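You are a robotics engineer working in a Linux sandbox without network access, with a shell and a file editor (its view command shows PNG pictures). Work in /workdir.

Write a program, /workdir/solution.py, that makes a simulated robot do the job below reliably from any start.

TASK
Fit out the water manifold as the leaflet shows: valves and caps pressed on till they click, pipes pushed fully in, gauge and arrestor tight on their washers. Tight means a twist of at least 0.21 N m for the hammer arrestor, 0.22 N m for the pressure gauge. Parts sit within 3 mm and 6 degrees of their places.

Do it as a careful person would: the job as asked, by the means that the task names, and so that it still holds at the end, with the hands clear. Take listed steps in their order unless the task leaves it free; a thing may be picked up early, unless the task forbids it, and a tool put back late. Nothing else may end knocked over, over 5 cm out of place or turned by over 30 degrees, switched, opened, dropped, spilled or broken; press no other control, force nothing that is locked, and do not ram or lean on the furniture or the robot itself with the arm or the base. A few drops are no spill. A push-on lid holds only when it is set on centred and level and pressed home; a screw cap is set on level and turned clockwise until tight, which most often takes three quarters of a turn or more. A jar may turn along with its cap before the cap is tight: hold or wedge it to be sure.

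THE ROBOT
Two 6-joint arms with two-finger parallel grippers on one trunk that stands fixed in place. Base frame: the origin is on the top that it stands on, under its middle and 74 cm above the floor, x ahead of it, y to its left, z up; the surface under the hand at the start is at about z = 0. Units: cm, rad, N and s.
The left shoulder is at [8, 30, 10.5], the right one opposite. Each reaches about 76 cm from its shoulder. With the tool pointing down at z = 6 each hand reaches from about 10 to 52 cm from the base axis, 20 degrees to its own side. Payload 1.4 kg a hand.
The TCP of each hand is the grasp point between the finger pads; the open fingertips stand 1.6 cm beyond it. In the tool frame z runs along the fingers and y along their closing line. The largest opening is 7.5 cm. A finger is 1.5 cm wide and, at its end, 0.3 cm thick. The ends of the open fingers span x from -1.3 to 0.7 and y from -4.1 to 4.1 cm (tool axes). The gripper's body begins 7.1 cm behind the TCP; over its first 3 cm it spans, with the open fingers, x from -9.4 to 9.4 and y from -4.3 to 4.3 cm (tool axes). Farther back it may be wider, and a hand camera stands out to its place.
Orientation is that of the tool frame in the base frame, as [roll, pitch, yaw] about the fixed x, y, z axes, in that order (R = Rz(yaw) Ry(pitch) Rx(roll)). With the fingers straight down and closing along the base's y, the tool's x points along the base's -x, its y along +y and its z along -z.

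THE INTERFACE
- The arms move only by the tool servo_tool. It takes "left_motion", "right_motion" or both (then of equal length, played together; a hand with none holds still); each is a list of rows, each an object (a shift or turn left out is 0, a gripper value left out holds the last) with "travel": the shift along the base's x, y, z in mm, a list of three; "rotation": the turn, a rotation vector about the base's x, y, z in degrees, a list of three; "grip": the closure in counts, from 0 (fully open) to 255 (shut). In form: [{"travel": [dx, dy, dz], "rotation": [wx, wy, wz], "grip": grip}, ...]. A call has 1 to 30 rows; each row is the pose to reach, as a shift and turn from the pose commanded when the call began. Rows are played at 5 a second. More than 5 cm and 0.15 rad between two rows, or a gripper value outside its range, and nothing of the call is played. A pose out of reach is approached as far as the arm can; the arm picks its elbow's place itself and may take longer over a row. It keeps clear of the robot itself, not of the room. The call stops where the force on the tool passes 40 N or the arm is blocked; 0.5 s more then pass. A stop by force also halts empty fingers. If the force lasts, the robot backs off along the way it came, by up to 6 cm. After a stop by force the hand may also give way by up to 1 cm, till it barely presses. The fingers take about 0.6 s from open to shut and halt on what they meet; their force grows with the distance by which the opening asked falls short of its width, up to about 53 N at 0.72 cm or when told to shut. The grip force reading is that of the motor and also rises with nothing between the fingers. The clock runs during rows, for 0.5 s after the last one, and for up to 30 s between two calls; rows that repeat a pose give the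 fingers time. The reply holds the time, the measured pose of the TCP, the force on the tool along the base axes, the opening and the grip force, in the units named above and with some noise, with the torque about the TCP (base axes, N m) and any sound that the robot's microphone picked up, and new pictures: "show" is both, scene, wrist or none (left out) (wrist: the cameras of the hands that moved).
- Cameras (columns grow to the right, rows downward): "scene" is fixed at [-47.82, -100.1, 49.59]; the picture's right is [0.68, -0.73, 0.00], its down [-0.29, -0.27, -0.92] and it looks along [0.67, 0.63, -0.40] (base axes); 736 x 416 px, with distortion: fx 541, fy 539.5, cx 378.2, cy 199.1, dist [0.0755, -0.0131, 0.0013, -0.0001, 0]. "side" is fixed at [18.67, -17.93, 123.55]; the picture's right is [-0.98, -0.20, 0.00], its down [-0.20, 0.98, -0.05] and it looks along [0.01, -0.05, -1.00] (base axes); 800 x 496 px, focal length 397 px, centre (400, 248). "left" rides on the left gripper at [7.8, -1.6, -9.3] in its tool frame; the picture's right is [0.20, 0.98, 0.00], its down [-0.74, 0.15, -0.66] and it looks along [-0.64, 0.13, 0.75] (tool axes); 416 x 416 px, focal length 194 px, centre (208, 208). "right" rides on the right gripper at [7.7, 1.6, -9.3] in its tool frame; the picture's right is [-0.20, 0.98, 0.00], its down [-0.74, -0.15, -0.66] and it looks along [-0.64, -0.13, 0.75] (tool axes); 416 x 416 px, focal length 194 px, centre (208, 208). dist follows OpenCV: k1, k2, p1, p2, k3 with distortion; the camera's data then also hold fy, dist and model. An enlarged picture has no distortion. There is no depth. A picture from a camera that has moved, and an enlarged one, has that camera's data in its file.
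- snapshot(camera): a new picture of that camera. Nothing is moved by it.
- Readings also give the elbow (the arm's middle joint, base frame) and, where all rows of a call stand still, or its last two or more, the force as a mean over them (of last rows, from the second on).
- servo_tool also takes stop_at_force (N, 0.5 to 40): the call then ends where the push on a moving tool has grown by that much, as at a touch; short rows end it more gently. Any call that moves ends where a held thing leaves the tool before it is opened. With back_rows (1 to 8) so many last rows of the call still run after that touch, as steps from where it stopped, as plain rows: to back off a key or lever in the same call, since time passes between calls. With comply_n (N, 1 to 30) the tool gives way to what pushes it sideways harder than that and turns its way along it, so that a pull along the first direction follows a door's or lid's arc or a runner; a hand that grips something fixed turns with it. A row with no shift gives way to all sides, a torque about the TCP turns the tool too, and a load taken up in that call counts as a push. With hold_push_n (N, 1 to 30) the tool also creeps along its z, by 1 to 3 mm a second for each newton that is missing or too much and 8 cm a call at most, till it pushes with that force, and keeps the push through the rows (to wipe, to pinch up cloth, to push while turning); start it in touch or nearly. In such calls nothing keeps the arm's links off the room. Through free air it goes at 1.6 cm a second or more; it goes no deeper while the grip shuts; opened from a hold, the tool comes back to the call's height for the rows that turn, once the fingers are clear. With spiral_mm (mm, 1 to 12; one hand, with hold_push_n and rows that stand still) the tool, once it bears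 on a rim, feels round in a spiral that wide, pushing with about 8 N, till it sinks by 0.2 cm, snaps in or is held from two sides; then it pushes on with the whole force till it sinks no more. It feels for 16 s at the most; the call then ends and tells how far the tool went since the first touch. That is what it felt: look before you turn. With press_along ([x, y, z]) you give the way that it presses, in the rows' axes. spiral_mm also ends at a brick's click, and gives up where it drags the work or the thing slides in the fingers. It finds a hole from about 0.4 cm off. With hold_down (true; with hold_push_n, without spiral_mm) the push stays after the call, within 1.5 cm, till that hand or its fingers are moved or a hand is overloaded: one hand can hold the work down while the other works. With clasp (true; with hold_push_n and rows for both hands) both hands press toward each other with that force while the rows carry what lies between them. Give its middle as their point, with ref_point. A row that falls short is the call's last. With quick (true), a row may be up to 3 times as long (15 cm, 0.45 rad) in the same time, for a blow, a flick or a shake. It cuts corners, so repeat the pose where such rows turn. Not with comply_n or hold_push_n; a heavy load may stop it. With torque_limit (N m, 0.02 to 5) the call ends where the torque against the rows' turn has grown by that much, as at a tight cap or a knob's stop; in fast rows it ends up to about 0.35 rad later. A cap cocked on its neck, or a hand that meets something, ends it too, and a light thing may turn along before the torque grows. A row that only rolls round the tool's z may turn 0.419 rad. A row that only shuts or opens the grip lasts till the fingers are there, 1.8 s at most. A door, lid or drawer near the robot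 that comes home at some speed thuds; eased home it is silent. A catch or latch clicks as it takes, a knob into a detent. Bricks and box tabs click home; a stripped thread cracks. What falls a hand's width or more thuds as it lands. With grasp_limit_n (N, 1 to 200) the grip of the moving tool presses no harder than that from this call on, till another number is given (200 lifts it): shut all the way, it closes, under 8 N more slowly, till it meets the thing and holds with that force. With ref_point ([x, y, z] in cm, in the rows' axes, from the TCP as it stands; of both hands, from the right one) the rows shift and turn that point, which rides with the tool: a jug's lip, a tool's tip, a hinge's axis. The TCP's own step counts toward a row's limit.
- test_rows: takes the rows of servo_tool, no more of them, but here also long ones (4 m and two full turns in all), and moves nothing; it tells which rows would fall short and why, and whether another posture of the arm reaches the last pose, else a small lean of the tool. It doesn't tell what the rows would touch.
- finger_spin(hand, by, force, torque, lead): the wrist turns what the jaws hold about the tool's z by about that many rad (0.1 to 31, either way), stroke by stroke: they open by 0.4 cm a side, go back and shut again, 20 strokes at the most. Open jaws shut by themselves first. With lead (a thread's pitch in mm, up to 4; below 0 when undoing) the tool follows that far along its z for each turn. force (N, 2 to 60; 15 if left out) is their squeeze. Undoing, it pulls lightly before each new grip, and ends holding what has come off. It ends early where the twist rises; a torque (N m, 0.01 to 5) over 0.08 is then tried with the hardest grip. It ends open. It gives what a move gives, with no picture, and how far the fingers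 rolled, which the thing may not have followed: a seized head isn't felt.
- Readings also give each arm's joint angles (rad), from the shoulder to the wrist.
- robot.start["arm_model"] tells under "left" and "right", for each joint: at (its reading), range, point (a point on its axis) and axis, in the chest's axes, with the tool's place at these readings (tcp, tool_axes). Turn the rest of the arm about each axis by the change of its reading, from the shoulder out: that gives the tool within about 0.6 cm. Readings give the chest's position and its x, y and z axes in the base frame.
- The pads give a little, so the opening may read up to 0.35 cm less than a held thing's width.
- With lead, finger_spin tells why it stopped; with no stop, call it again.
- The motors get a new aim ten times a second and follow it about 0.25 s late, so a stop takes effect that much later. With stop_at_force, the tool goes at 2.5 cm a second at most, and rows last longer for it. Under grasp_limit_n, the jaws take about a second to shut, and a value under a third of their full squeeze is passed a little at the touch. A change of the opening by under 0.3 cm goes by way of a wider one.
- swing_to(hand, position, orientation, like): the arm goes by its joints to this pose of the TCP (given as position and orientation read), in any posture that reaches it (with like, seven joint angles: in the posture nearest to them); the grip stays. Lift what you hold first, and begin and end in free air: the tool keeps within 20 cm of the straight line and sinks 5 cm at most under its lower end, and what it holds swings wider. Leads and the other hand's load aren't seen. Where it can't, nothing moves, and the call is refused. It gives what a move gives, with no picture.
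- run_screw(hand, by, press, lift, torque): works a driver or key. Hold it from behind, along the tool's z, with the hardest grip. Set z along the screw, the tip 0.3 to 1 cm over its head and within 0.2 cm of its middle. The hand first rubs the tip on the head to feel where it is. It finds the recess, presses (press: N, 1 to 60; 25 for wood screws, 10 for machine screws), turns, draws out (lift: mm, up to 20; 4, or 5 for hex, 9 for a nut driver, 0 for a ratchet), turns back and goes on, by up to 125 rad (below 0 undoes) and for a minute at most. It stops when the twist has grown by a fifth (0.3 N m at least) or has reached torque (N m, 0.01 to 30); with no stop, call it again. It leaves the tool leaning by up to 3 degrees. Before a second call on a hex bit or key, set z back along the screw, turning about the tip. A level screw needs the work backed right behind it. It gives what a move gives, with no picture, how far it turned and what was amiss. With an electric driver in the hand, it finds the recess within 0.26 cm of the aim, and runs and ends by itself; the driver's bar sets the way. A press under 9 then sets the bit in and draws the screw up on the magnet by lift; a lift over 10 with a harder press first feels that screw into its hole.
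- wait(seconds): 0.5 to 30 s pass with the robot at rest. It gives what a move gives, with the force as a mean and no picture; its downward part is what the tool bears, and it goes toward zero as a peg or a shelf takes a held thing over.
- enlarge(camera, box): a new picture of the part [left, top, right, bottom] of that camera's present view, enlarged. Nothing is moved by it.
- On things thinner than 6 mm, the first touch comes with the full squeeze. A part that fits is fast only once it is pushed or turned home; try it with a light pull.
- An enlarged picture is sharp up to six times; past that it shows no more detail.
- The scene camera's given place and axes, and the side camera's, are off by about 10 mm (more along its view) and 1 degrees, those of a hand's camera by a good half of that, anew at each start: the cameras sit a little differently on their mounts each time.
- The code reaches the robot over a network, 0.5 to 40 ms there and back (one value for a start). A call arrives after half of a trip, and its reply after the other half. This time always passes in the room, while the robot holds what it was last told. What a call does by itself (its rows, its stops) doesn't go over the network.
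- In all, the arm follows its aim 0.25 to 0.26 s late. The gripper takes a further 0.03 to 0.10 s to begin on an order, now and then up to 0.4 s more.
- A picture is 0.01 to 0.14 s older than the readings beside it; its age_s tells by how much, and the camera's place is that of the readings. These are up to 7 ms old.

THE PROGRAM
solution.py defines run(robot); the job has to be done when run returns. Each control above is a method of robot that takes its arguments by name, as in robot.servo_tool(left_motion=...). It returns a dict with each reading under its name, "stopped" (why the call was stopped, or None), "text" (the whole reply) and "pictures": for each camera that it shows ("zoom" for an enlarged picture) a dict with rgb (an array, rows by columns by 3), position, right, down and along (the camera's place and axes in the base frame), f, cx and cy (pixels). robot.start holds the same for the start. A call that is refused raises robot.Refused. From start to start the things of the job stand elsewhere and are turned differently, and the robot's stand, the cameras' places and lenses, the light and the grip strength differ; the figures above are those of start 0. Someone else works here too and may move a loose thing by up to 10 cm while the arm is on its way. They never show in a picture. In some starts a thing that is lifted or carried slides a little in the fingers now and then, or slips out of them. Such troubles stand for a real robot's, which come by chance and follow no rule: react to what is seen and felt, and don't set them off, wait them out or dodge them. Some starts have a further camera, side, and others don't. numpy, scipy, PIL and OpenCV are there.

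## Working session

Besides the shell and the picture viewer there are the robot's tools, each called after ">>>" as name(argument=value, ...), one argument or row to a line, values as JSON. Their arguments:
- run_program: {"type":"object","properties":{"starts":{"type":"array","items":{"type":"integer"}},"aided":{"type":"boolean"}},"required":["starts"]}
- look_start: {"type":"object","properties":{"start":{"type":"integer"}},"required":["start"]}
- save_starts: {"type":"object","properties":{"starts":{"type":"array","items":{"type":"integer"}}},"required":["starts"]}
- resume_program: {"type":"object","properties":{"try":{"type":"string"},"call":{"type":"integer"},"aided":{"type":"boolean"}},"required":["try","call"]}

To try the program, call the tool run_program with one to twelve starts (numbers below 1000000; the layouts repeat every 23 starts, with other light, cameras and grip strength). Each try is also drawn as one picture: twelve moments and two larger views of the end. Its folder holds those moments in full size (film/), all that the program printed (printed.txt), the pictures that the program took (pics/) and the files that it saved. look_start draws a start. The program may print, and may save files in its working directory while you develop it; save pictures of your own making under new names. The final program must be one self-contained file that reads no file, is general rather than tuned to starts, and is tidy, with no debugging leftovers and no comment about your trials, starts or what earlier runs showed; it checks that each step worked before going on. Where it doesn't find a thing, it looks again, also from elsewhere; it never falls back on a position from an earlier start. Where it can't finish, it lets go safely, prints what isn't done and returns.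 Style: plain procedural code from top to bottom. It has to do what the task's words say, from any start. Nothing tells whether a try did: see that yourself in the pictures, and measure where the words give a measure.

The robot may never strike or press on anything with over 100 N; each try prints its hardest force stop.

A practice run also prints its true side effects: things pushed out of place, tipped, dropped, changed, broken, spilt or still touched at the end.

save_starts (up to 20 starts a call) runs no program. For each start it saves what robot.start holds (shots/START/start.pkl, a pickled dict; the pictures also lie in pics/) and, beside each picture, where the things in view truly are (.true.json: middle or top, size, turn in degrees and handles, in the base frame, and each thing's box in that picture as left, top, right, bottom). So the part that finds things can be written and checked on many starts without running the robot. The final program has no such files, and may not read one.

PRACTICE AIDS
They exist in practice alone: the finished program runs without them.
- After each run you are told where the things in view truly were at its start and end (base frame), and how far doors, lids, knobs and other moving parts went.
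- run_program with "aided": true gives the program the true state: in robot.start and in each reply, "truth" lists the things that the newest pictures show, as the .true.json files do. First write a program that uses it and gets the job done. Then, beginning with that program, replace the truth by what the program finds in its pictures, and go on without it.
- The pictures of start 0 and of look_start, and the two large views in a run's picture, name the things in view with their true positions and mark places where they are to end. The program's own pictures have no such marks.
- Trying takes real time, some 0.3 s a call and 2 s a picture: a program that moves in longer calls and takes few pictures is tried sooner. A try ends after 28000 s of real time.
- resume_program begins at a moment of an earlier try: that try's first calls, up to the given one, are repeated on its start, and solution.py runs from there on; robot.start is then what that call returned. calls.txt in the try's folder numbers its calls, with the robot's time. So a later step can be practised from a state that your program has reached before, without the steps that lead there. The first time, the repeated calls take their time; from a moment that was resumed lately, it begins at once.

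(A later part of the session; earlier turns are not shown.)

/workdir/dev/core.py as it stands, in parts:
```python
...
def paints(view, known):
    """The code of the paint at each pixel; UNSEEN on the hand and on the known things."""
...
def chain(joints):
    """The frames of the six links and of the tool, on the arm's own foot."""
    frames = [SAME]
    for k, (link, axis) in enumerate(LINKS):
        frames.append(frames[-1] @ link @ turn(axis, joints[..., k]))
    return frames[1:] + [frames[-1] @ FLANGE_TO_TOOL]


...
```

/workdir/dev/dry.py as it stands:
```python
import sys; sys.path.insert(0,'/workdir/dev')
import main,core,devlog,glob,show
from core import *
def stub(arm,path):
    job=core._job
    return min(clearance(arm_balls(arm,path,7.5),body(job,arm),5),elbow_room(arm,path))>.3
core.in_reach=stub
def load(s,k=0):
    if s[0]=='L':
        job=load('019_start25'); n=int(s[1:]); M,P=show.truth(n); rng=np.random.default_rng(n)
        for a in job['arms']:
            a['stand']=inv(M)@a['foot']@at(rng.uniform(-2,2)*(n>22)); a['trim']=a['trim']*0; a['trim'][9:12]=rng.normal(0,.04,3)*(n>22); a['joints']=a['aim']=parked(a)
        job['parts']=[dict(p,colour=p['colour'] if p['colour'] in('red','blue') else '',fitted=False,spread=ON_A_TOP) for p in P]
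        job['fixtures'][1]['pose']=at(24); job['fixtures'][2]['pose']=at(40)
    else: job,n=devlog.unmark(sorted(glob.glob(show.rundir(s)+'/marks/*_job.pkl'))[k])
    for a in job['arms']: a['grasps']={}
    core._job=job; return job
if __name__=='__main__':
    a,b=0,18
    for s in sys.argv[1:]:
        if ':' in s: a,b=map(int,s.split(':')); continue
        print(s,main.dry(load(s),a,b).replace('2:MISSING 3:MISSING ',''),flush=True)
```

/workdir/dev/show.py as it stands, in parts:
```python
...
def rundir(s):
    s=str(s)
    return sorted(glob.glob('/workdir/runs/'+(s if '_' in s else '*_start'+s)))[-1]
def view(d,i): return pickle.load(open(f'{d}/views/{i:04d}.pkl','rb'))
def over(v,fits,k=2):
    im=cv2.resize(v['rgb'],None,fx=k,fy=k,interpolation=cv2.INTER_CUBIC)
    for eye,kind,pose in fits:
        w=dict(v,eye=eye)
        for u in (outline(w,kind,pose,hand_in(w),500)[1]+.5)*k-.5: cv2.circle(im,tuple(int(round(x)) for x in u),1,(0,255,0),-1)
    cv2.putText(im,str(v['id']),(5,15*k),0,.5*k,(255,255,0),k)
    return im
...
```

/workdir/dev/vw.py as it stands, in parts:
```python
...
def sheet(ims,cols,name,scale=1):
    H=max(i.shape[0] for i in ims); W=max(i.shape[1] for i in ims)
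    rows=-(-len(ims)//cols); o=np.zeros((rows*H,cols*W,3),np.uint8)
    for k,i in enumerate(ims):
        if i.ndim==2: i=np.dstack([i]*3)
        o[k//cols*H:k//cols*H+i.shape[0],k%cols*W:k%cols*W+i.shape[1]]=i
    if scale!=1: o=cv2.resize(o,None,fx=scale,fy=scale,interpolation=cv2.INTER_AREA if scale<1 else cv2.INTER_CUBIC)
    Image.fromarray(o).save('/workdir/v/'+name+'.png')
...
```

```bash
cd /workdir; W=150 dev/lg 32 0 325 'xxx' | grep found | cut -d' ' -f4- | tr '\n' ';'; echo; W=150 dev/lg 32 325 470 'follow|calibrate|fix|guess|plan|travel' | head -40;  W=150 dev/lg 42 265 400 'follow|calibrate|fix|guess|plan|travel' | head -60
```

```text
found gauge [13.74 23.53 -0.1] 35;found red pipe [-5.35 35.48 1.96] 41;found red pipe [5.54 37.81 0.92] 42;found red handle [6.41 28.82 0.01] 43;found red handle [14.45 36.71 0.05] 44;found blue pipe [-5.4 39.48 2.12] 45;found blue handle [20.07 37.42 0.06] 46;found blue handle [6.78 11.25 0.2] 51;found valve [10.69 -11.07 -0.15] 52;found valve [9.33 5.39 -0.14] 53;found washer [-8.85 -33.57 1.46] 55;found valve [-10.48 -12.58 0.09] 56;found valve [-8.18 -28.09 0.02] 57;found cap [-19.4 -19.21 0.13] 58;found cap [-2.55 -34.46 -0.02] 59;found arrestor [-7.24 24.38 -0.1] 74;found blue pipe [-18.52 29.87 1.62] 75;
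 325 184.9 STEP 0 washer 21.5
 366 184.9 MOVE washer right 3.2 21.726 True [-8.85 -33.57 1.71] [-0.35 0.88 1.08 0.57 0.09 0.16]
 382 203.7 check_place washer 135 0.485 0.943 [0.01 0. -0. -0.11 0.64 0.21] [-8.97 -32.93 1.67]
 385 207.2 check_place washer 136 0.524 0.848 [0.01 -0. -0. -0.07 1.05 0.06] [-9.04 -31.88 1.73]
 385 207.2 close_in [-0.84 -0.48 0.73] [0.1 -1.2 1.8]
 388 210.7 check_place washer 137 0.577 0.884 [0.01 -0. -0. 0. 0.14 0.06] [-9.03 -31.74 1.79]
 388 210.7 close_in [-0.88 -0.38 -0.05] [5.3 -2.8 1.7]
 391 214.2 check_place washer 138 0.586 0.867 [0. -0. -0. 0.04 0.16 -0.03] [-9. -31.58 1.76]
 391 214.2 close_in [-0.74 0.06 -0.23] [0.3 -1.2 2.9]
 394 217.6 check_place washer 139 0.564 0.863 [0. -0. -0. -0. 0.04 0.01] [-9. -31.54 1.78]
 394 217.6 close_in [-0.54 0.3 -0.34] [1. -0.1 2.1]
 396 219.3 check_place washer 140 0.464 0.785 [0.01 0. 0. -0.19 -0.7 0.05] [-9.19 -32.25 1.83]
 396 219.3 STEP 0 washer 21.5
 425 219.3 MOVE washer right 3.2 25.633 True [-9.19 -32.25 2.08] [-0.33 1.08 0.6 1.05 0.2 0.43]
 430 227.5 gone valve [-8.18 -28.09 0.02] 141 -0.783
 430 227.5 gone cap [-2.55 -34.46 -0.02] 141 -0.623
 441 227.5 check_place washer 152 0.061 -0.313 [0. -0. -0. 2.94 -1.2 0.06] [-6.25 -33.44 1.89]
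 449 227.5 found valve [-7.6 -29.39 0.26] 160
 452 227.5 check_place washer 163 0.026 -0.936 [-0. -0. -0. 0.16 0.08 -0.04] [-9.04 -32.16 1.78]
 456 236.4 gone valve [-7.6 -29.39 0.26] 164 -0.314
 462 236.4 found washer [-9.1 -33.43 1.2] 170
 463 236.4 found valve [-8.3 -28.08 -0.24] 171
 464 236.4 found cap [-2.79 -34.4 -0.23] 172
 464 236.4 STEP 0 washer 21.5
 265 211.2 IN PLACE washer 109 0.485 0.485 0.676 [0.03 0.06 0. 0.01 -0. -0.08]
 265 211.2 STEP 1 washer -21.5
 273 211.2 MOVE washer right 3.2 21.655 True [-8.87 -39.91 1.61] [-0.39 0.96 1.04 0.3 0.12 0.18]
 280 222.5 check_place washer 114 0.396 0.966 [-0. 0. 0. -0.13 0.17 0.07] [-9. -39.74 1.43]
 283 226.0 check_place washer 115 0.264 0.755 [-0.02 0.03 0. -0.21 0.86 0.07] [-9.21 -38.88 1.5]
 283 226.0 close_in [-0.77 0.07 0.38] [-0.9 0.9 1.3]
 286 229.5 check_place washer 116 0.456 -0.383 [-0.02 0.01 0. 0.02 -0.08 -0.05] [-9.19 -38.96 1.45]
 288 231.3 check_place washer 117 0.381 0.961 [0. 0. -0. 0.48 -0.73 -0.07] [-8.73 -39.61 1.43]
 288 231.3 STEP 1 washer -21.5
 296 231.3 MOVE washer right 3.2 27.628 True [-8.73 -39.61 1.68] [-0.38 0.94 1.06 0.3 0.12 0.18]
 301 237.5 check_place washer 120 0.33 0.967 [-0.02 0.01 0. -0.02 0.03 0.03] [-8.75 -39.58 1.46]
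 304 241.2 check_place washer 121 0.359 0.711 [-0.02 0.03 -0. -0.19 0.94 0.03] [-8.94 -38.64 1.49]
 304 241.2 close_in [-0.85 0.07 0.5] [-0.3 0. 2.]
 307 244.7 check_place washer 122 0.35 0.422 [-0.02 0.02 0. 0.06 -0.23 -0.05] [-8.88 -38.86 1.43]
 307 244.7 close_in [0.67 -0.01 -0.56] [0. -0.1 1.5]
 310 248.2 check_place washer 123 0.491 -0.297 [0. 0. -0. -3.57 -18.79 -0.18] [-12.45 -57.65 1.26]
 312 250.0 check_place washer 124 0.376 0.963 [0.01 0. -0. 0.21 -0.73 -0.02] [-8.67 -39.6 1.41]
 312 250.0 STEP 1 washer -21.5
 320 250.0 MOVE washer right 3.2 32.69 True [-8.67 -39.6 1.66] [-0.43 0.95 1.05 0.31 -0.12 -0.03]
 326 256.7 check_place washer 128 0.349 0.959 [-0.05 -0. 0. -0.37 -0.02 0.04] [-9.04 -39.62 1.46]
 329 260.3 check_place washer 129 0.299 0.964 [-0.04 0. 0. -0.03 -0.05 -0.04] [-9.08 -39.67 1.42]
 329 260.3 close_in [-0.53 0.37 -0.39] [-4.4 2.3 1.9]
 332 263.6 check_place washer 130 0.388 0.807 [-0.02 0.01 -0. -0.36 0.63 0.04] [-9.44 -39.04 1.46]
 332 263.6 close_in [-1.33 -0.15 0.53] [0.2 0.8 3.7]
 335 266.9 check_place washer 131 0.31 0.966 [-0.04 -0.02 0. 0.42 -0.66 0.05] [-9.02 -39.7 1.51]
 335 266.9 close_in [-0.51 0.05 -0.92] [1.6 -1.1 -0.9]
 338 270.3 check_place washer 132 0.333 0.685 [0.04 0.02 -0. -0.14 1.14 -0.] [-9.16 -38.56 1.51]
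 338 270.3 close_in [-1.24 -0.34 0.32] [-6. 4.1 2.1]
 340 272.1 check_place washer 133 0.295 0.966 [-0.03 -0.01 0. 0.39 -0.99 -0.04] [-8.78 -39.55 1.47]
 340 272.1 STEP 1 washer -21.5
 348 272.1 MOVE washer right 3.2 35.635 True [-8.78 -39.55 1.72] [-0.33 0.98 0.98 0.38 0.36 0.39]
 352 279.1 check_place washer 135 0.339 0.966 [-0.02 0.03 -0. -0.21 -0.1 -0.02] [-8.98 -39.65 1.45]
 355 282.6 check_place washer 136 0.587 -0.119 [-0. 0. -0. -8.92 -53.22 1.13] [-17.91 -92.86 2.58]
 357 284.4 check_place washer 137 0.325 0.964 [-0.04 0.01 0. -0.2 -0.12 0.03] [-9.19 -39.77 1.48]
 357 284.4 STEP 1 washer -21.5
 365 284.4 MOVE washer right 3.2 38.036 True [-9.19 -39.77 1.73] [-0.34 0.98 0.98 0.38 0.35 0.38]
 371 291.3 check_place washer 141 0.345 0.96 [-0.03 0.02 -0. -0.1 -0. -0.07] [-9.29 -39.77 1.41]
 374 294.9 check_place washer 142 0.547 0.09 [0.04 0.05 -0. 0.07 1.45 0.04] [-9.22 -38.32 1.45]
 374 294.9 close_in [-0.6 -0.13 1.31] [-0.1 0.4 1.8]
 377 298.7 check_place washer 143 0.499 0.499 [0.06 0.05 -0. 0.29 0.13 0.08] [-8.93 -38.19 1.53]
 377 298.7 close_in [-0.29 -0.35 0.03] [10.5 -4.3 -0.6]
 378 300.1 shut 0.0
 382 304.4 check_place washer 144 0.197 -0.168 [0. 0. -0. 5.2 -34.3 0.07] [-3.84 -72.49 1.91]
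 392 310.1 found washer [-10.94 -42.78 -0.51] 153
 393 310.1 STEP 1 washer -21.5
 399 313.4 found washer [-11.06 -42.75 -0.08] 159
 400 313.4 STEP 1 washer -21.5
```

```bash
cd /workdir; python dev/show.py 32 135 136 137 141r; cp v/a.png v/b.png;  python dev/show.py 42 114 115 116 129; python -c "
import cv2,numpy as np
cv2.imwrite('v/a.png',np.vstack([cv2.imread('v/b.png'),cv2.imread('v/a.png')]))"; W=150 dev/lg 32 366 457 xxx | grep -E " fix|calibrate"
```

```text
 456 236.4 fix 164 400 0.48 [-0.63 0.3 0.28 -0. -0.68 0.32]
 456 236.4 calibrate right 19 [0.51 1.77 10.25]
```

View /workdir/v/a.png

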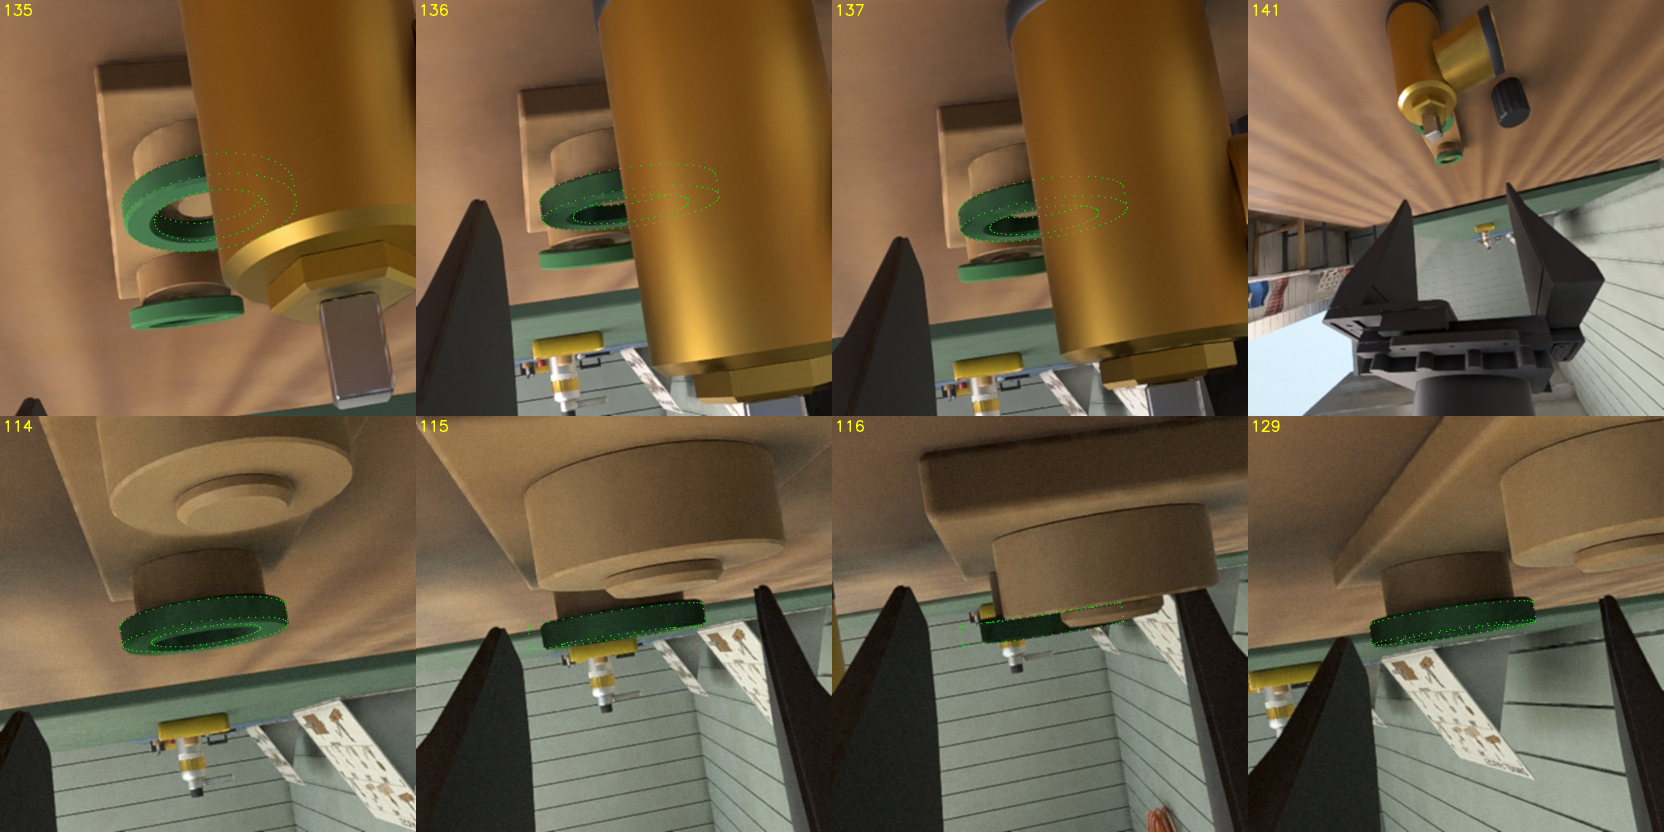

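```bash
cd /workdir; cat src/30_vision.py
```

```text
# ---------------------------------------------------------------- fitting shapes to pictures

def pixels(view, points):
    """Where points given in the camera's frame lie in the picture."""
    return points[..., :2] / np.maximum(points[..., 2:], 0.1) * view["f"] + view["centre"]


def passage(piece, eye, rays, margin):
    """At which shares of their lengths rays from the eye enter and leave a convex piece."""
    planes = piece["planes"]
    slope = rays @ planes[:, :3].T + 1e-12
    cross = -(planes[:, :3] @ eye + planes[:, 3] - margin) / slope
    return np.where(slope < 0, cross, 0).max(1), np.where(slope > 0, cross, 1).min(1).clip(max=1)


def hidden(kind, eye, points, margin):
    """Which points a shape hides from the eye; all are given in the shape's frame."""
    found = np.zeros(len(points), bool)
    rays = points - eye
    lengths, ways = norm(rays, axis=1), unit(rays)
    bores = [piece for piece in SHAPES[kind]["pieces"] if piece["paint"] == "air"]
    for piece in SHAPES[kind]["pieces"]:
        middle = piece["middle"] - eye
        along = np.clip(ways @ middle, 0, lengths)
        near = np.flatnonzero((norm(middle - ways * along[:, None], axis=1) < piece["size"] + 0.2) & ~found)
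        if len(near) and piece["paint"] != "air":
            enters, leaves = passage(piece, eye, rays[near], margin)
            found[near] = enters < leaves
            for opens, closes in (passage(bore, eye, rays[near], abs(margin)) for bore in bores):
                found[near] &= (opens > enters) | (closes < leaves)
    return found


def hidden_by(thing, eye, points, margin):
    into = inv(thing["pose"])
    return hidden(thing["kind"], apply(into, eye), apply(into, points), margin)


def outline(view, kind, pose, screens, most):
    """The visible edge samples of a thing: world places, pixels, normals in the picture and weights."""
    edges = SHAPES[kind]["edges"]
    to_camera = inv(view["eye"]) @ pose
    eye = inv(to_camera)[:3, 3]
    sight = unit(eye - edges[:, :3])
    one, other = (sight * edges[:, 6:9]).sum(1), (sight * edges[:, 9:12]).sum(1)
    weight = np.where(one * other < 0, 1.0, 0.6 * (one > 0.05) * (other > 0.05) * edges[:, 12])
    local = apply(to_camera, edges[:, :3])
    spots = pixels(view, local)
    framed = (local[:, Z] > 2) & (spots > 3).all(1) & (spots < len(view["rgb"]) - 4).all(1)
    chosen = np.flatnonzero((weight > 0) & framed)[:2 * most]
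    chosen = chosen[~hidden(kind, eye, edges[chosen, :3], -0.015)]
    for screen in screens:
        chosen = chosen[~hidden_by(screen, view["eye"][:3, 3], apply(pose, edges[chosen, :3]), 0.12)]
    chosen = chosen[:most]
    ahead = pixels(view, apply(to_camera, edges[chosen, :3] + 0.01 * edges[chosen, 3:6]))
    normals = unit(ahead - spots[chosen])[:, ::-1] * [1, -1]
    return apply(pose, edges[chosen, :3]), spots[chosen], normals, weight[chosen]


def edges_near(view, spots, normals, reach):
    """Offsets and strengths of the five best picture edges along each normal."""
    if "slopes" not in view:
        light = np.log(cv2.GaussianBlur(view["rgb"].astype(np.float32), (0, 0), 0.9) + 20)
        view["slopes"] = [cv2.Sobel(light, -1, dx, 1 - dx, scale=1 / 8) for dx in (1, 0)]
    steps = np.arange(-reach, reach + 1)
    lines = (spots[:, None] + normals[:, None] * steps[:, None]).astype(np.float32)
    gx, gy = (cv2.remap(slope, lines, None, cv2.INTER_LINEAR) for slope in view["slopes"])
    nx, ny = normals.T.astype(np.float32)[:, :, None, None]
    across, along = norm(gx * nx + gy * ny, axis=2), norm(gx * ny - gy * nx, axis=2)
    before, here, after = across[:, :-2], across[:, 1:-1], across[:, 2:]
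    peak = (here > before) & (here >= after)
    strength = peak * np.maximum(here - 1.5 * along[:, 1:-1], 0) ** 2
    strength = strength / (strength + 0.06 ** 2)
    offsets = steps[1:-1] + 0.5 * peak * (after - before) / np.maximum(2 * here - after - before, 1e-6)
    best = np.argsort(-strength, axis=1)[:, :5]
    return np.take_along_axis(offsets, best, 1), np.take_along_axis(strength, best, 1)


def edge_terms(view, kind, pose, screens, pivot, reach, most):
    """How the outline moves in the picture with a nudge of the pose, and the picture edges near it."""
    points, spots, normals, weight = outline(view, kind, pose, screens, most)
    if len(points) < 12:
        return None
    local = apply(inv(view["eye"]), points)
    rates = np.c_[normals, -(normals * local[:, :2]).sum(1) / local[:, Z]] * (view["f"] / local[:, 2:])
    rates = rates @ view["eye"][:3, :3].T
    return np.c_[np.cross(points - pivot, rates), rates], *edges_near(view, spots, normals, reach), weight


def fit(sights, pose, spread, reaches, pivot=None, most=400):
    """Move a pose till its outlines lie on the pictures' edges.

    A sight is a view, a kind of shape, that shape's place on the pose and the things that may hide it.
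    The spread tells how far the pose may be off. Gives the pose, the share of the outline that was
    matched and the information matrix of the measurement.
    """
    pivot = pose[:3, 3] if pivot is None else pivot
    prior, total = np.diag(1 / np.square(spread)), np.zeros(6)
    for reach in reaches:
        terms = [edge_terms(view, kind, pose @ place, screens, pivot + total[3:], reach, most)
                 for view, kind, place, screens in sights]
        if not any(terms):
            return pose, 0.0, np.zeros((6, 6))
        rates, offsets, strength, weight = (np.concatenate(column) for column in zip(*filter(None, terms)))
        step = np.zeros(6)
        for blur in np.geomspace(reach / 2, max(0.7, reach / 6), 6):
            match = strength * np.exp(-0.5 * ((offsets - (rates @ step)[:, None]) / blur) ** 2)
            pull = (match * offsets).sum(1) / (match.sum(1) + 1e-9)
            trust = weight * match.sum(1) / (match.sum(1) + 0.2) / (10 * blur ** 2)
            information = rates.T @ (rates * trust[:, None])
            step = np.linalg.solve(information + prior, rates.T @ (trust * pull) - prior @ total)
        pose = nudge(pose, step, pivot + total[3:])
        total += step
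    return pose, np.average(match.max(1), weights=weight), information


def best_of(fits):
    return max(fits, key=lambda found: found[1])
```

```bash
cd /workdir; cat > /tmp/b.py <<'E'
import sys; sys.path.insert(0,'/workdir/dev')
from show import *
from dry import load
ims=[]; d=rundir(32); job=load('025_start32',1)
pal=np.array([(150,110,70),(255,255,255),(0,0,0),(220,200,0),(255,120,40),(255,0,0),(0,0,255),(0,200,0),(128,128,128)],np.uint8)
for i in (124,141,164):
    v=view(d,i); print(v['f'],v['joints'])
    ims.append(cv2.resize(over(v,[(v['eye'],p['kind'],p['pose']) for p in job['parts']]),(416,416)))
ims.append(pal[paints(view(d,141),[])])
sheet(ims,4,'a',1)
E
python /tmp/b.py;  W=150 dev/lg 32 425 431 xxx; W=250 dev/lg 32 464 540 "guess|follow|calibrate" | head -30
```

```text
916.6 [-1.49 -0.3   1.87  1.48 -0.    0.01]
193.9 [-0.33  1.18  0.38  1.22  0.2   0.43]
193.9 [-0.71  0.88  0.89  1.33 -0.5   1.92]
 425 219.3 plan valve 7651 9 [inf 8.94 14.47 20.52] right 2.4 [0.56 0.31 0.36 0.49] [0.36 0.82 0.97 1.31 0.12 0.91 -0.28 0.24 1.89 1.18 -0.18 -1.84]
 425 219.3 plan arrestor 1509 5 [2.88] right 2.77 [0.04 2.85] [0.85 0.17 1.99 1.06 -0.02 0.34 0.67 0.18 1.71 1.32 -0.01 1.73]
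 425 219.3 MOVE washer right 3.2 25.633 True [-9.19 -32.25 2.08] [-0.33 1.08 0.6 1.05 0.2 0.43]
 427 219.3 travel right [-0.33 1.15 0.37 1.22 0.2 0.43] [0.65 2.79 0.63]
 428 226.2 follow 8 miss [0. 35. -12. 32. -0. 1.] way [0. 1. -1. 1. 1. 1.] lag [3. 6. 8. 6. 9. 5.] [-0.3 0.5 -1.4] 0.02
 430 227.5 gone valve [-8.18 -28.09 0.02] 141 -0.783
 430 227.5 gone cap [-2.55 -34.46 -0.02] 141 -0.623
 431 227.5 guess 142 white gauge 0.043 0.682 0.994 671.8 [5.66 -45.91 2.26] [-0.45 0.89 -0.] [0. -0.]
 431 227.5 guess 142 white gauge 0.085 0.658 1.0 777.362 [4.04 -43.02 0.92] [-0.46 0.79 0.41] [-0.2 0.35]
 431 227.5 guess 142 white gauge 0.07 0.803 0.822 540.231 [4.83 -48.28 2.79] [-0.37 0.93 0.] [-0. 0.]
 431 227.5 guess 142 white gauge 0.073 0.67 0.994 754.856 [3.49 -43.71 0.87] [-0.3 0.86 0.41] [-0.11 0.4]
 431 227.5 guess 142 white gauge 0.109 0.831 0.61 1042.65 [9.19 -40.43 2.77] [-0.75 0.66 0.] [-0. 0.]
 431 227.5 guess 142 white gauge 0.096 0.582 1.0 701.919 [4.73 -42.59 0.9] [-0.63 0.66 0.41] [-0.29 0.29]
 431 227.5 guess 142 white gauge 0.071 0.555 0.991 733.519 [3.48 -42.83 1.04] [0.12 0.91 0.41] [0. 0.41]
 431 227.5 guess 142 white gauge 0.048 0.733 0.878 526.112 [4.57 -49.08 2.68] [0.03 1. 0.] [0. 0.]
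 464 236.4 found cap [-2.79 -34.4 -0.23] 172
 464 236.4 STEP 0 washer 21.5
 464 236.4 plan washer 573 43 [26.24] right 3.2 [8.31 7.31] [-0.53 1.05 0.81 0.85 -0.76 -0.83 0.46 0.28 1.85 1.2 -0.88 -1.68]
 464 236.4 plan washer 1137 43 [26.24 inf inf inf] right 3.2 [8.31 7.31] [-0.53 1.05 0.81 0.85 -0.76 -0.83 0.46 0.28 1.85 1.2 -0.88 -1.68]
 464 236.4 plan gauge 517 5 [10.42] right 5.16 [0.57 7.11] [0.87 0.5 1.59 0.62 0.15 0.32 -0.14 0.79 0.86 1.05 -0.1 -0.1]
 465 236.4 plan pipe 508 2 [0.32] right 1.6 [0.11 0.12] [1.27 0.14 2.05 0.87 0.07 0.5 0.19 0.13 1.77 1.19 -0.12 -0.56]
 465 236.4 plan pipe 477 2 [0.29] right 1.6 [0.08 0.12] [1.19 0.53 1.55 0.96 0.01 0.15 0.19 0.13 1.77 1.19 -0.12 -0.56]
 465 236.4 plan handle 103 3 [1.5] right 1.6 [0.22 0.98] [1.16 0.55 1.59 1.09 0.17 -1.59 0.5 0.28 1.53 1.38 0.16 -1.84]
 469 236.4 plan pipe 385 46 [7.06] right 1.6 [0.5 3.57] [1.28 0.53 1.56 1.27 -0.1 0.51 0.12 0.62 1.17 1.42 0.29 -0.63]
 469 236.4 plan handle 66 15 [17.24] right 1.6 [15. 1.02] [0.54 0.43 1.72 0.72 0. 0.1 0.07 0.6 1.02 1.36 0.24 0.84]
 489 236.4 plan handle 2010 99 [17.24 11.39 17.33 23.36] left 1.6 [2.53 0.28 0.34 1.02] [-0.91 0.99 0.74 1.26 -0.36 -1.28 -1.26 -0.43 2.56 0.62 -0.17 -0.38]
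 496 236.4 plan valve 7641 14 [inf 8.94 14.47 20.52] right 2.4 [0.55 0.32 0.36 0.49] [0.36 0.82 0.97 1.31 0.12 0.91 -0.28 0.24 1.89 1.18 -0.18 -1.84]
 496 236.4 plan arrestor 1511 5 [2.88] right 2.77 [0.04 2.85] [0.85 0.17 1.99 1.06 -0.02 0.34 0.67 0.18 1.71 1.32 -0.01 1.73]
 496 236.4 MOVE washer right 3.2 26.235 True [-9.1 -33.43 1.45] [-0.53 1.05 0.81 0.85 -0.76 -0.83]
 498 236.4 travel right [-0.53 1.04 0.71 0.95 -0.76 -0.83] [0.65 21.71 3.16]
 499 246.3 >> servo_tool right hand out of reach, approached as far as the arm can: row 20 (row 20: the arm can't take that pose from this posture; short by 0.7 cm and 0.14 rad)
 502 248.0 travel right [-0.53 1.04 0.71 0.95 -0.76 -0.83] [0. 5.28 1.29]
 505 252.1 fix 173 395 0.13 [-0.1 -0.01 0.01 0.01 -0.06 -0.23]
 505 252.1 gone valve [-8.3 -28.08 -0.24] 173 -0.799
 505 252.1 gone cap [-2.79 -34.4 -0.23] 173 -0.999
 506 252.1 check_place washer 174 0.051 0.0 [-0. 0. -0. 20.6 -1.79 -0.21] [11.5 -35.22 0.99]
 507 252.1 fix 175 400 0.08 [-0.01 0.08 -0. 0.11 0.21 0.37]
 508 252.1 check_place washer 176 0.079 0.0 [0. 0. 0. 20.53 -1.7 -0.01] [11.43 -35.13 1.19]
 510 252.1 travel right [-0.22 0.68 1.05 1.09 0.05 -1.8] [2.12 9.69 0.65]
 512 256.8 fix 177 152 0.44 [-0.01 0.07 0.02 0.04 -0.21 -0.]
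 517 256.8 found cap [-2.95 -34.15 -0.48] 182
 518 256.8 fix 183 151 0.38 [0.12 0.18 -0.04 -0.29 0.13 -0.36]
 519 256.8 found washer [-9.03 -40.06 1.42] 184
 520 256.8 found washer [-9.17 -34.19 0.75] 185
 520 256.8 STEP 0 washer 21.5
```

View /workdir/v/a.png

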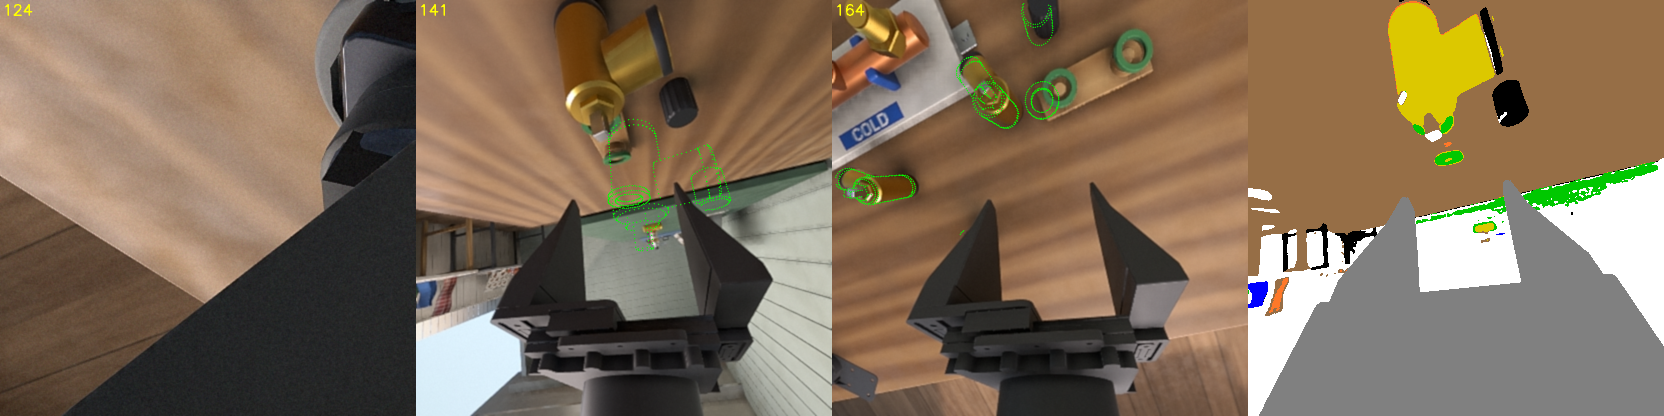

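```bash
cd /workdir; cat > /tmp/b.py <<'E'
import sys; sys.path.insert(0,'/workdir/dev')
from show import *
from dry import load
d=rundir(32); job=load('025_start32',1); arm=job['arms'][0]
for i in (134,140,141,164,173):
    v=view(d,i); r=v['raw']; print(i,v['joints'],np.array(r['position']),np.array(r['along']),(arm['foot']@chain(v['joints'])[-1]@arm['camera'])[:3,[3,2]].T.ravel(),v['eye'][2,2:])
print(arm['name'],arm['trim'])
E
python /tmp/b.py; python dev/show.py 32 140r 141r 173r 175r
```

```text
134 [-0.35  0.84  1.02  0.65  0.09  0.16] [ 50.79 -43.33   7.98] [ 0.77 -0.6  -0.22] [ 49.41 -42.27   8.2    0.77  -0.59  -0.23] [-0.15  8.16]
140 [-0.33  0.75  1.21  0.53  0.09  0.18] [ 49.41 -41.85   6.83] [ 0.77 -0.6  -0.22] [ 48.02 -40.8    7.04   0.77  -0.59  -0.23] [-0.15  7.02]
141 [-0.33  1.18  0.38  1.22  0.2   0.43] [ 51.92 -40.63   8.12] [ 0.52 -0.74 -0.44] [ 50.94 -39.3    8.69   0.52  -0.73  -0.44] [-0.38  8.37]
164 [-0.71  0.88  0.89  1.33 -0.5   1.92] [ 55.2  -54.98  19.95] [-0.31  0.1  -0.94] [ 55.81 -54.97  21.51  -0.3    0.1   -0.95] [-0.97 22.34]
173 [-0.53  1.01  0.73  0.93 -0.76 -0.84] [ 48.36 -55.87   5.71] [ 0.92  0.39 -0.01] [ 46.77 -56.43   5.55   0.92   0.39  -0.02] [0.02 5.64]
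right [-0.01  0.01 -0.03 -3.19  3.87  0.7  -0.   -0.01  0.01 -0.1   0.   -0.02  0.   -0.   -0.    0.   -0.   -0.   -0.   -0.   -0.    0.   -0.    0.    0.01  0.   -0.   -0.01  0.05  0.09]
```

View /workdir/v/a.png

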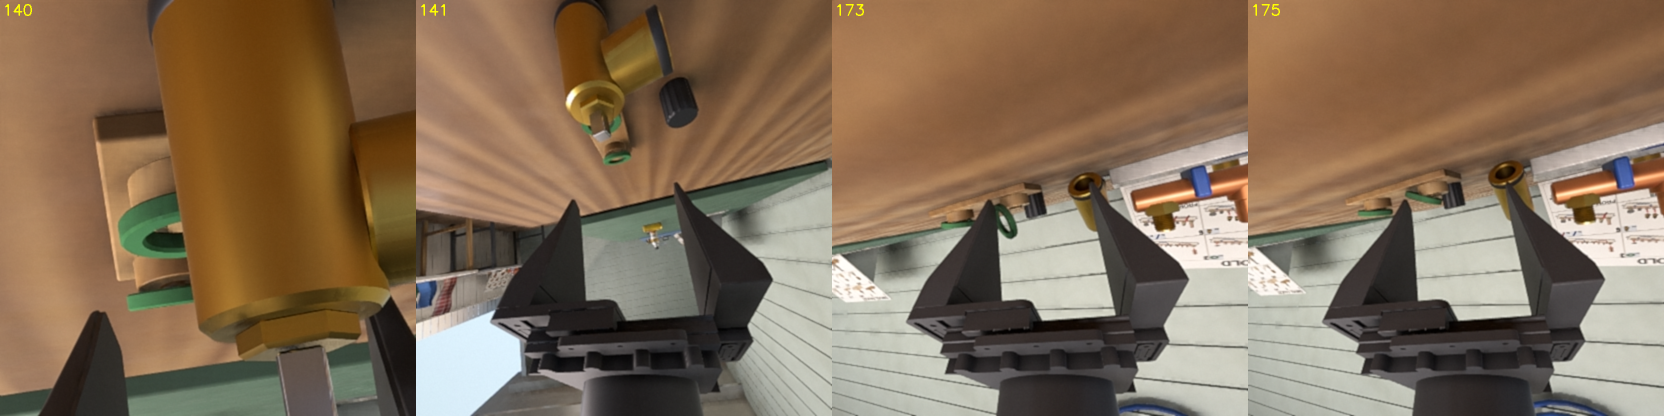

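```bash
cd /workdir; cat > solution.py <<'E'
import cv2,numpy as np
def run(robot):
    r=robot.start; print(r['right_joint angles'],r['right_position'],r['right_orientation'],r['right_elbow']); ims=[]
    for k in range(4):
        r=robot.wait(seconds=0.5); print(r['time_s'],r['right_joint angles'],r['right_position'],r['right_orientation'])
        p=robot.snapshot(camera='right')['pictures']['right']; print(p['position'],p.get('age_s')); ims.append(np.asarray(p['rgb']))
    cv2.imwrite('/workdir/v/a.png',np.hstack(ims)[...,::-1])
E
```

```text
(no output)
```

>>> resume_program(
  try="025_start32",
  call=428,
)

```text
start 32: the program ran to its end; ended at 230 s after 8 calls; force stops 0; side effects: wm valve1 is still touched; picture: runs/026_start32/film.png
truly, at the start (base frame, cm): red tee handle middle [26.5, 3.6, 0.9], turned 159.0 degrees; red pipe middle [19.5, 9.4, 0.8], turned -30.0 degrees; red tee handle middle [26.6, 14.9, 0.9], turned 60.0 degrees; red pipe middle [13.4, 0.0, 1.8], turned -45.0 degrees; blue tee handle middle [39.5, -8.4, 0.9], turned -154.0 degrees; blue pipe middle [10.6, 2.8, 1.8], turned -45.0 degrees; blue tee handle middle [30.1, 19.5, 0.9], turned -68.0 degrees; blue pipe middle [8.2, -12.8, 0.8], turned -27.0 degrees; fiber washer middle [59.7, -51.2, 1.8], turned -45.0 degrees; fiber washer middle [64.4, -55.9, 1.7], turned -45.0 degrees; stop valve middle [43.7, -36.4, 3.4], turned -175.0 degrees; stop valve middle [56.9, -45.8, 3.4], turned 150.0 degrees; stop valve middle [46.2, -11.5, 3.4], turned 59.0 degrees; stop valve middle [57.4, -20.4, 3.4], turned -157.0 degrees; blanking cap middle [42.2, -48.5, 1.4], turned -87.0 degrees; blanking cap middle [64.9, -47.4, 1.4], turned -40.0 degrees
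truly, at the end (base frame, cm): red tee handle middle [26.5, 3.6, 0.9], turned 159.0 degrees; red pipe middle [19.5, 9.4, 0.8], turned -30.0 degrees; red tee handle middle [26.6, 14.9, 0.9], turned 60.0 degrees; red pipe middle [13.4, 0.0, 1.8], turned -45.0 degrees; blue tee handle middle [39.5, -8.4, 0.9], turned -154.0 degrees; blue pipe middle [10.6, 2.8, 1.8], turned -45.0 degrees; blue tee handle middle [30.1, 19.5, 0.9], turned -68.0 degrees; blue pipe middle [8.2, -12.8, 0.8], turned -27.0 degrees; fiber washer middle [59.7, -51.2, 1.8], turned -45.0 degrees; fiber washer middle [64.4, -55.9, 1.7], turned -45.0 degrees; stop valve middle [43.7, -36.4, 3.4], turned -175.0 degrees; stop valve middle [56.6, -45.8, 3.4], turned 148.0 degrees; stop valve middle [46.2, -11.5, 3.4], turned 59.0 degrees; stop valve middle [57.4, -20.4, 3.4], turned -157.0 degrees; blanking cap middle [42.2, -48.5, 1.4], turned -87.0 degrees; blanking cap middle [64.9, -47.4, 1.4], turned -40.0 degrees
[-0.328, 1.183, 0.0, 0.361, 1.248, 1.77, 0.426] [57.77, -49.26, 3.1] [-3.11, 0.398, 2.358] [30.99, -38.49, 20.48]
227.2 [-0.328, 1.206, 0.0, 0.33, 1.264, 1.77, 0.428] [57.82, -49.24, 2.83] [-3.109, 0.395, 2.358]
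[ 51.73 -40.57   8.3 ] 0.044
228.2 [-0.328, 1.203, 0.0, 0.332, 1.25, 1.77, 0.428] [58.1, -49.37, 2.96] [-3.116, 0.407, 2.355]
[ 51.95 -40.64   8.32] 0.051
229.2 [-0.328, 1.203, 0.0, 0.332, 1.25, 1.77, 0.428] [58.12, -49.37, 2.97] [-3.116, 0.407, 2.355]
[ 51.96 -40.64   8.32] 0.035
230.2 [-0.328, 1.194, 0.0, 0.333, 1.215, 1.77, 0.429] [58.95, -49.62, 3.6] [-3.138, 0.445, 2.344]
[ 52.58 -40.81   8.6 ] 0.043
```

View /workdir/v/a.png

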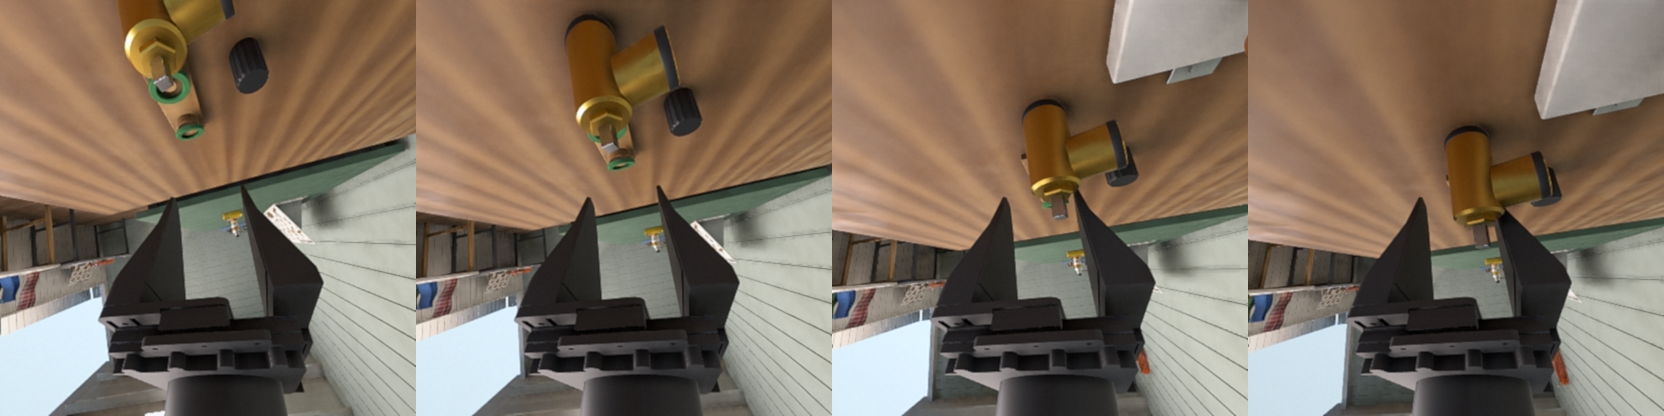

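```bash
cd /workdir; cat > /tmp/a.py <<'E'
import glob,re,pickle,numpy as np
np.set_printoptions(precision=2,suppress=True)
for d in sorted(glob.glob('/workdir/runs/0[12][59]_start*')):
    t=0; goal=None; L=open(d+'/log.txt').read().split('\n'); n=0
    for i,l in enumerate(L):
        w=l.replace('[',' ').replace(']',' ').split()
        if len(w)<4 or not w[0].isdigit(): continue
        if w[2]=='travel': goal=np.array(w[4:10],float)
        if w[2]=='follow':
            if goal is not None and goal[2]<.62 and n<5:
                nx=[x.split()[3:7] for x in L[i:i+40] if 'check_place' in x or ' fix' in x][:1]; n+=1
                print(d[-11:],w[0],goal,'rows',w[3],'took %.1f'%(float(w[1])-t),' '.join(w[5:11]),nx)
            goal=None
        t=float(w[1])
E
python /tmp/a.py | cut -c1-190
```

```text
019_start12 332 [-1.58  1.18  0.45  0.71  0.08 -2.02] rows 18 took 4.5 -4. -1. 26. -13. -2. 6. []
019_start12 347 [-1.58  1.18  0.45  0.71  0.08 -2.02] rows 4 took 3.9 2. 18. -37. 29. -1. -1. []
019_start12 361 [-1.58  1.18  0.45  0.71  0.08 -2.02] rows 4 took 3.9 -1. 3. 25. -6. -2. -1. []
019_start12 382 [ 1.57  0.85  0.57  1.47 -0.02 -1.89] rows 8 took 3.9 -1. 3. -42. 17. 7. 1. []
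019_start12 387 [ 1.75  0.96  0.46  1.45  0.32 -1.2 ] rows 8 took 3.0 0. 3. -28. 12. -6. -4. []
019_start13 876 [ 0.81  1.04  0.59  1.51  0.19 -1.6 ] rows 23 took 6.5 -3. -13. 12. 0. -0. 0. [['347', '150', '0.57', '[-0.02']]
019_start14 474 [-0.77  0.98  0.44  1.5   0.01  0.09] rows 16 took 7.8 2. -28. 39. -18. 1. 1. [['valve', '216', '0.55', '0.441']]
019_start14 532 [-1.29  1.11  0.38  1.51 -0.51  1.82] rows 26 took 8.9 8. -0. 1. 9. 16. 1. [['242', '178', '0.64', '[']]
019_start23 220 [ 0.44  0.92  0.47  1.5  -0.03 -0.03] rows 18 took 5.2 2. -17. 18. -15. 2. -0. [['arrestor', '126', '0.543', '0.825']]
019_start24 801 [ 1.21  1.01  0.59  1.18 -0.07 -0.15] rows 27 took 7.3 2. -15. 44. -28. 4. 0. [['handle', '332', '0.51', '0.954']]
019_start25 765 [ 0.57  1.04  0.54  1.4  -0.09 -0.39] rows 17 took 5.2 -3. -23. 42. -26. -2. -2. [['handle', '311', '0.378', '0.92']]
019_start25 848 [ 0.85  1.17  0.39  1.48 -0.35  1.86] rows 16 took 5.0 2. -6. 47. -9. 3. 6. [['handle', '344', '0.45', '0.948']]
019_start25 883 [ 0.99  1.09  0.55  1.36 -0.34  1.99] rows 26 took 7.1 3. 21. -34. 19. 5. 6. [['handle', '357', '0.47', '0.944']]
019_start29 466 [-1.26  1.09  0.37  0.94  0.2   0.2 ] rows 19 took 9.9 -2. -38. 84. -50. -0. 1. [['valve', '202', '0.354', '0.449']]
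019_start31 218 [0.89 0.99 0.37 1.43 0.01 0.05] rows 20 took 5.4 1. -39. 61. -28. -5. -2. [['arrestor', '124', '0.429', '0.855']]
019_start31 512 [-1.11  0.97  0.48  1.47 -0.3  -0.93] rows 14 took 6.4 -2. 7. -24. 14. -6. 1. [['valve', '212', '0.512', '0.714']]
019_start31 755 [-1.05  0.81  0.49  1.35  0.26  0.52] rows 6 took 2.2 1. 31. -79. 20. 6. 5. [['299', '126', '0.66', '[-0.12']]
019_start32 254 [-0.35  1.11  0.45  1.14  0.06  0.17] rows 7 took 3.1 2. 35. -4. 25. 2. 5. []
019_start32 316 [-0.53  1.14  0.5   1.06 -0.75 -0.83] rows 29 took 10.8 1. -49. 99. -72. -1. 8. [['227', '359', '0.38', '[-0.01']]
019_start32 342 [-0.33  1.1   0.48  1.15  0.2   0.42] rows 8 took 4.0 5. -69. 52. -61. 15. 6. [['washer', '244', '0.0', '-0.998']]
019_start32 387 [-0.49  1.12  0.61  0.68 -0.39 -0.3 ] rows 27 took 9.2 0. -33. 89. -47. 21. 4. [['washer', '284', '0.371', '-0.298']]
019_start32 611 [-2.54  1.09  0.58  1.2   0.77 -0.99] rows 9 took 4.4 -3. 6. 34. -22. -5. -7. []
019_start33 448 [-0.99  1.04  0.37  1.25 -0.38 -0.7 ] rows 5 took 4.2 0. 13. -35. 15. 1. 1. [['valve', '187', '0.595', '0.375']]
025_start26 550 [-0.48  1.    0.61  1.42  0.18 -1.77] rows 16 took 5.2 0. 0. 7. -38. -3. -1. [['cap', '151', '0.001', '-1.0']]
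025_start26 762 [-0.94  1.01  0.41  1.26 -0.03 -0.09] rows 16 took 7.4 -0. 14. 39. -20. -2. 3. [['valve', '196', '0.625', '0.436']]
025_start26 1195 [ 1.24  1.15  0.42  1.38  0.34 -1.86] rows 28 took 11.4 0. 52. -72. 32. -6. 1. [['pipe', '247', '0.519', '0.946']]
025_start28 818 [-0.71  1.02  0.49  0.92  0.04  0.07] rows 13 took 4.4 2. -13. 33. -16. -1. 1. [['valve', '212', '0.489', '0.739']]
025_start32 428 [-0.33  1.15  0.37  1.22  0.2   0.43] rows 8 took 6.9 0. 35. -12. 32. -0. 1. []
025_start32 546 [-0.04  1.01  0.6   1.42  0.48 -1.96] rows 8 took 4.2 -1. 8. -30. 4. 1. -0. [['203', '186', '0.48', '[']]
025_start37 844 [-1.63  1.14  0.56  0.81 -0.55  1.73] rows 13 took 8.6 -5. -3. 30. -22. 2. 1. []
025_start39 236 [-0.46  1.18  0.39  0.88 -0.27 -0.39] rows 22 took 9.6 -1. 20. -24. 9. 3. -0. [['washer', '115', '0.176', '0.977']]
025_start39 272 [-0.35  1.13  0.49  0.82  0.31  0.32] rows 24 took 10.4 1. 10. 19. -15. 1. 3. [['washer', '140', '0.355', '0.976']]
025_start39 287 [-0.73  1.15  0.47  1.   -0.47  1.89] rows 21 took 5.8 3. 39. -78. 42. 9. -7. [['washer', '156', '0.484', '0.0']]
025_start39 306 [-0.4   1.12  0.48  0.79  0.11  0.07] rows 22 took 9.8 -1. 12. -34. 8. -11. -4. [['washer', '156', '0.484', '0.0']]
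025_start39 337 [-0.46  1.15  0.44  0.86 -0.27 -0.39] rows 8 took 7.8 4. -24. 39. -24. 6. 3. [['washer', '165', '0.497', '0.971']]
025_start42 233 [-0.36  1.1   0.49  1.06  0.1   0.23] rows 17 took 4.6 -1. 4. 16. -11. 2. 1. [['washer', '99', '0.401', '0.988']]
025_start42 383 [-0.79  1.09  0.56  1.31 -0.64  1.8 ] rows 22 took 5.7 5. -6. 48. -24. 8. -1. [['145', '270', '0.55', '[']]
025_start43 265 [1.16 1.02 0.37 1.18 0.04 0.1 ] rows 28 took 7.0 -4. 10. -32. 20. -9. -6. [['99', '400', '0.59', '[-0.01']]
025_start44 700 [-0.98  1.03  0.55  0.97  0.03  0.12] rows 19 took 5.4 1. -4. 20. -13. 14. 3. [['cap', '285', '0.61', '0.868']]
```

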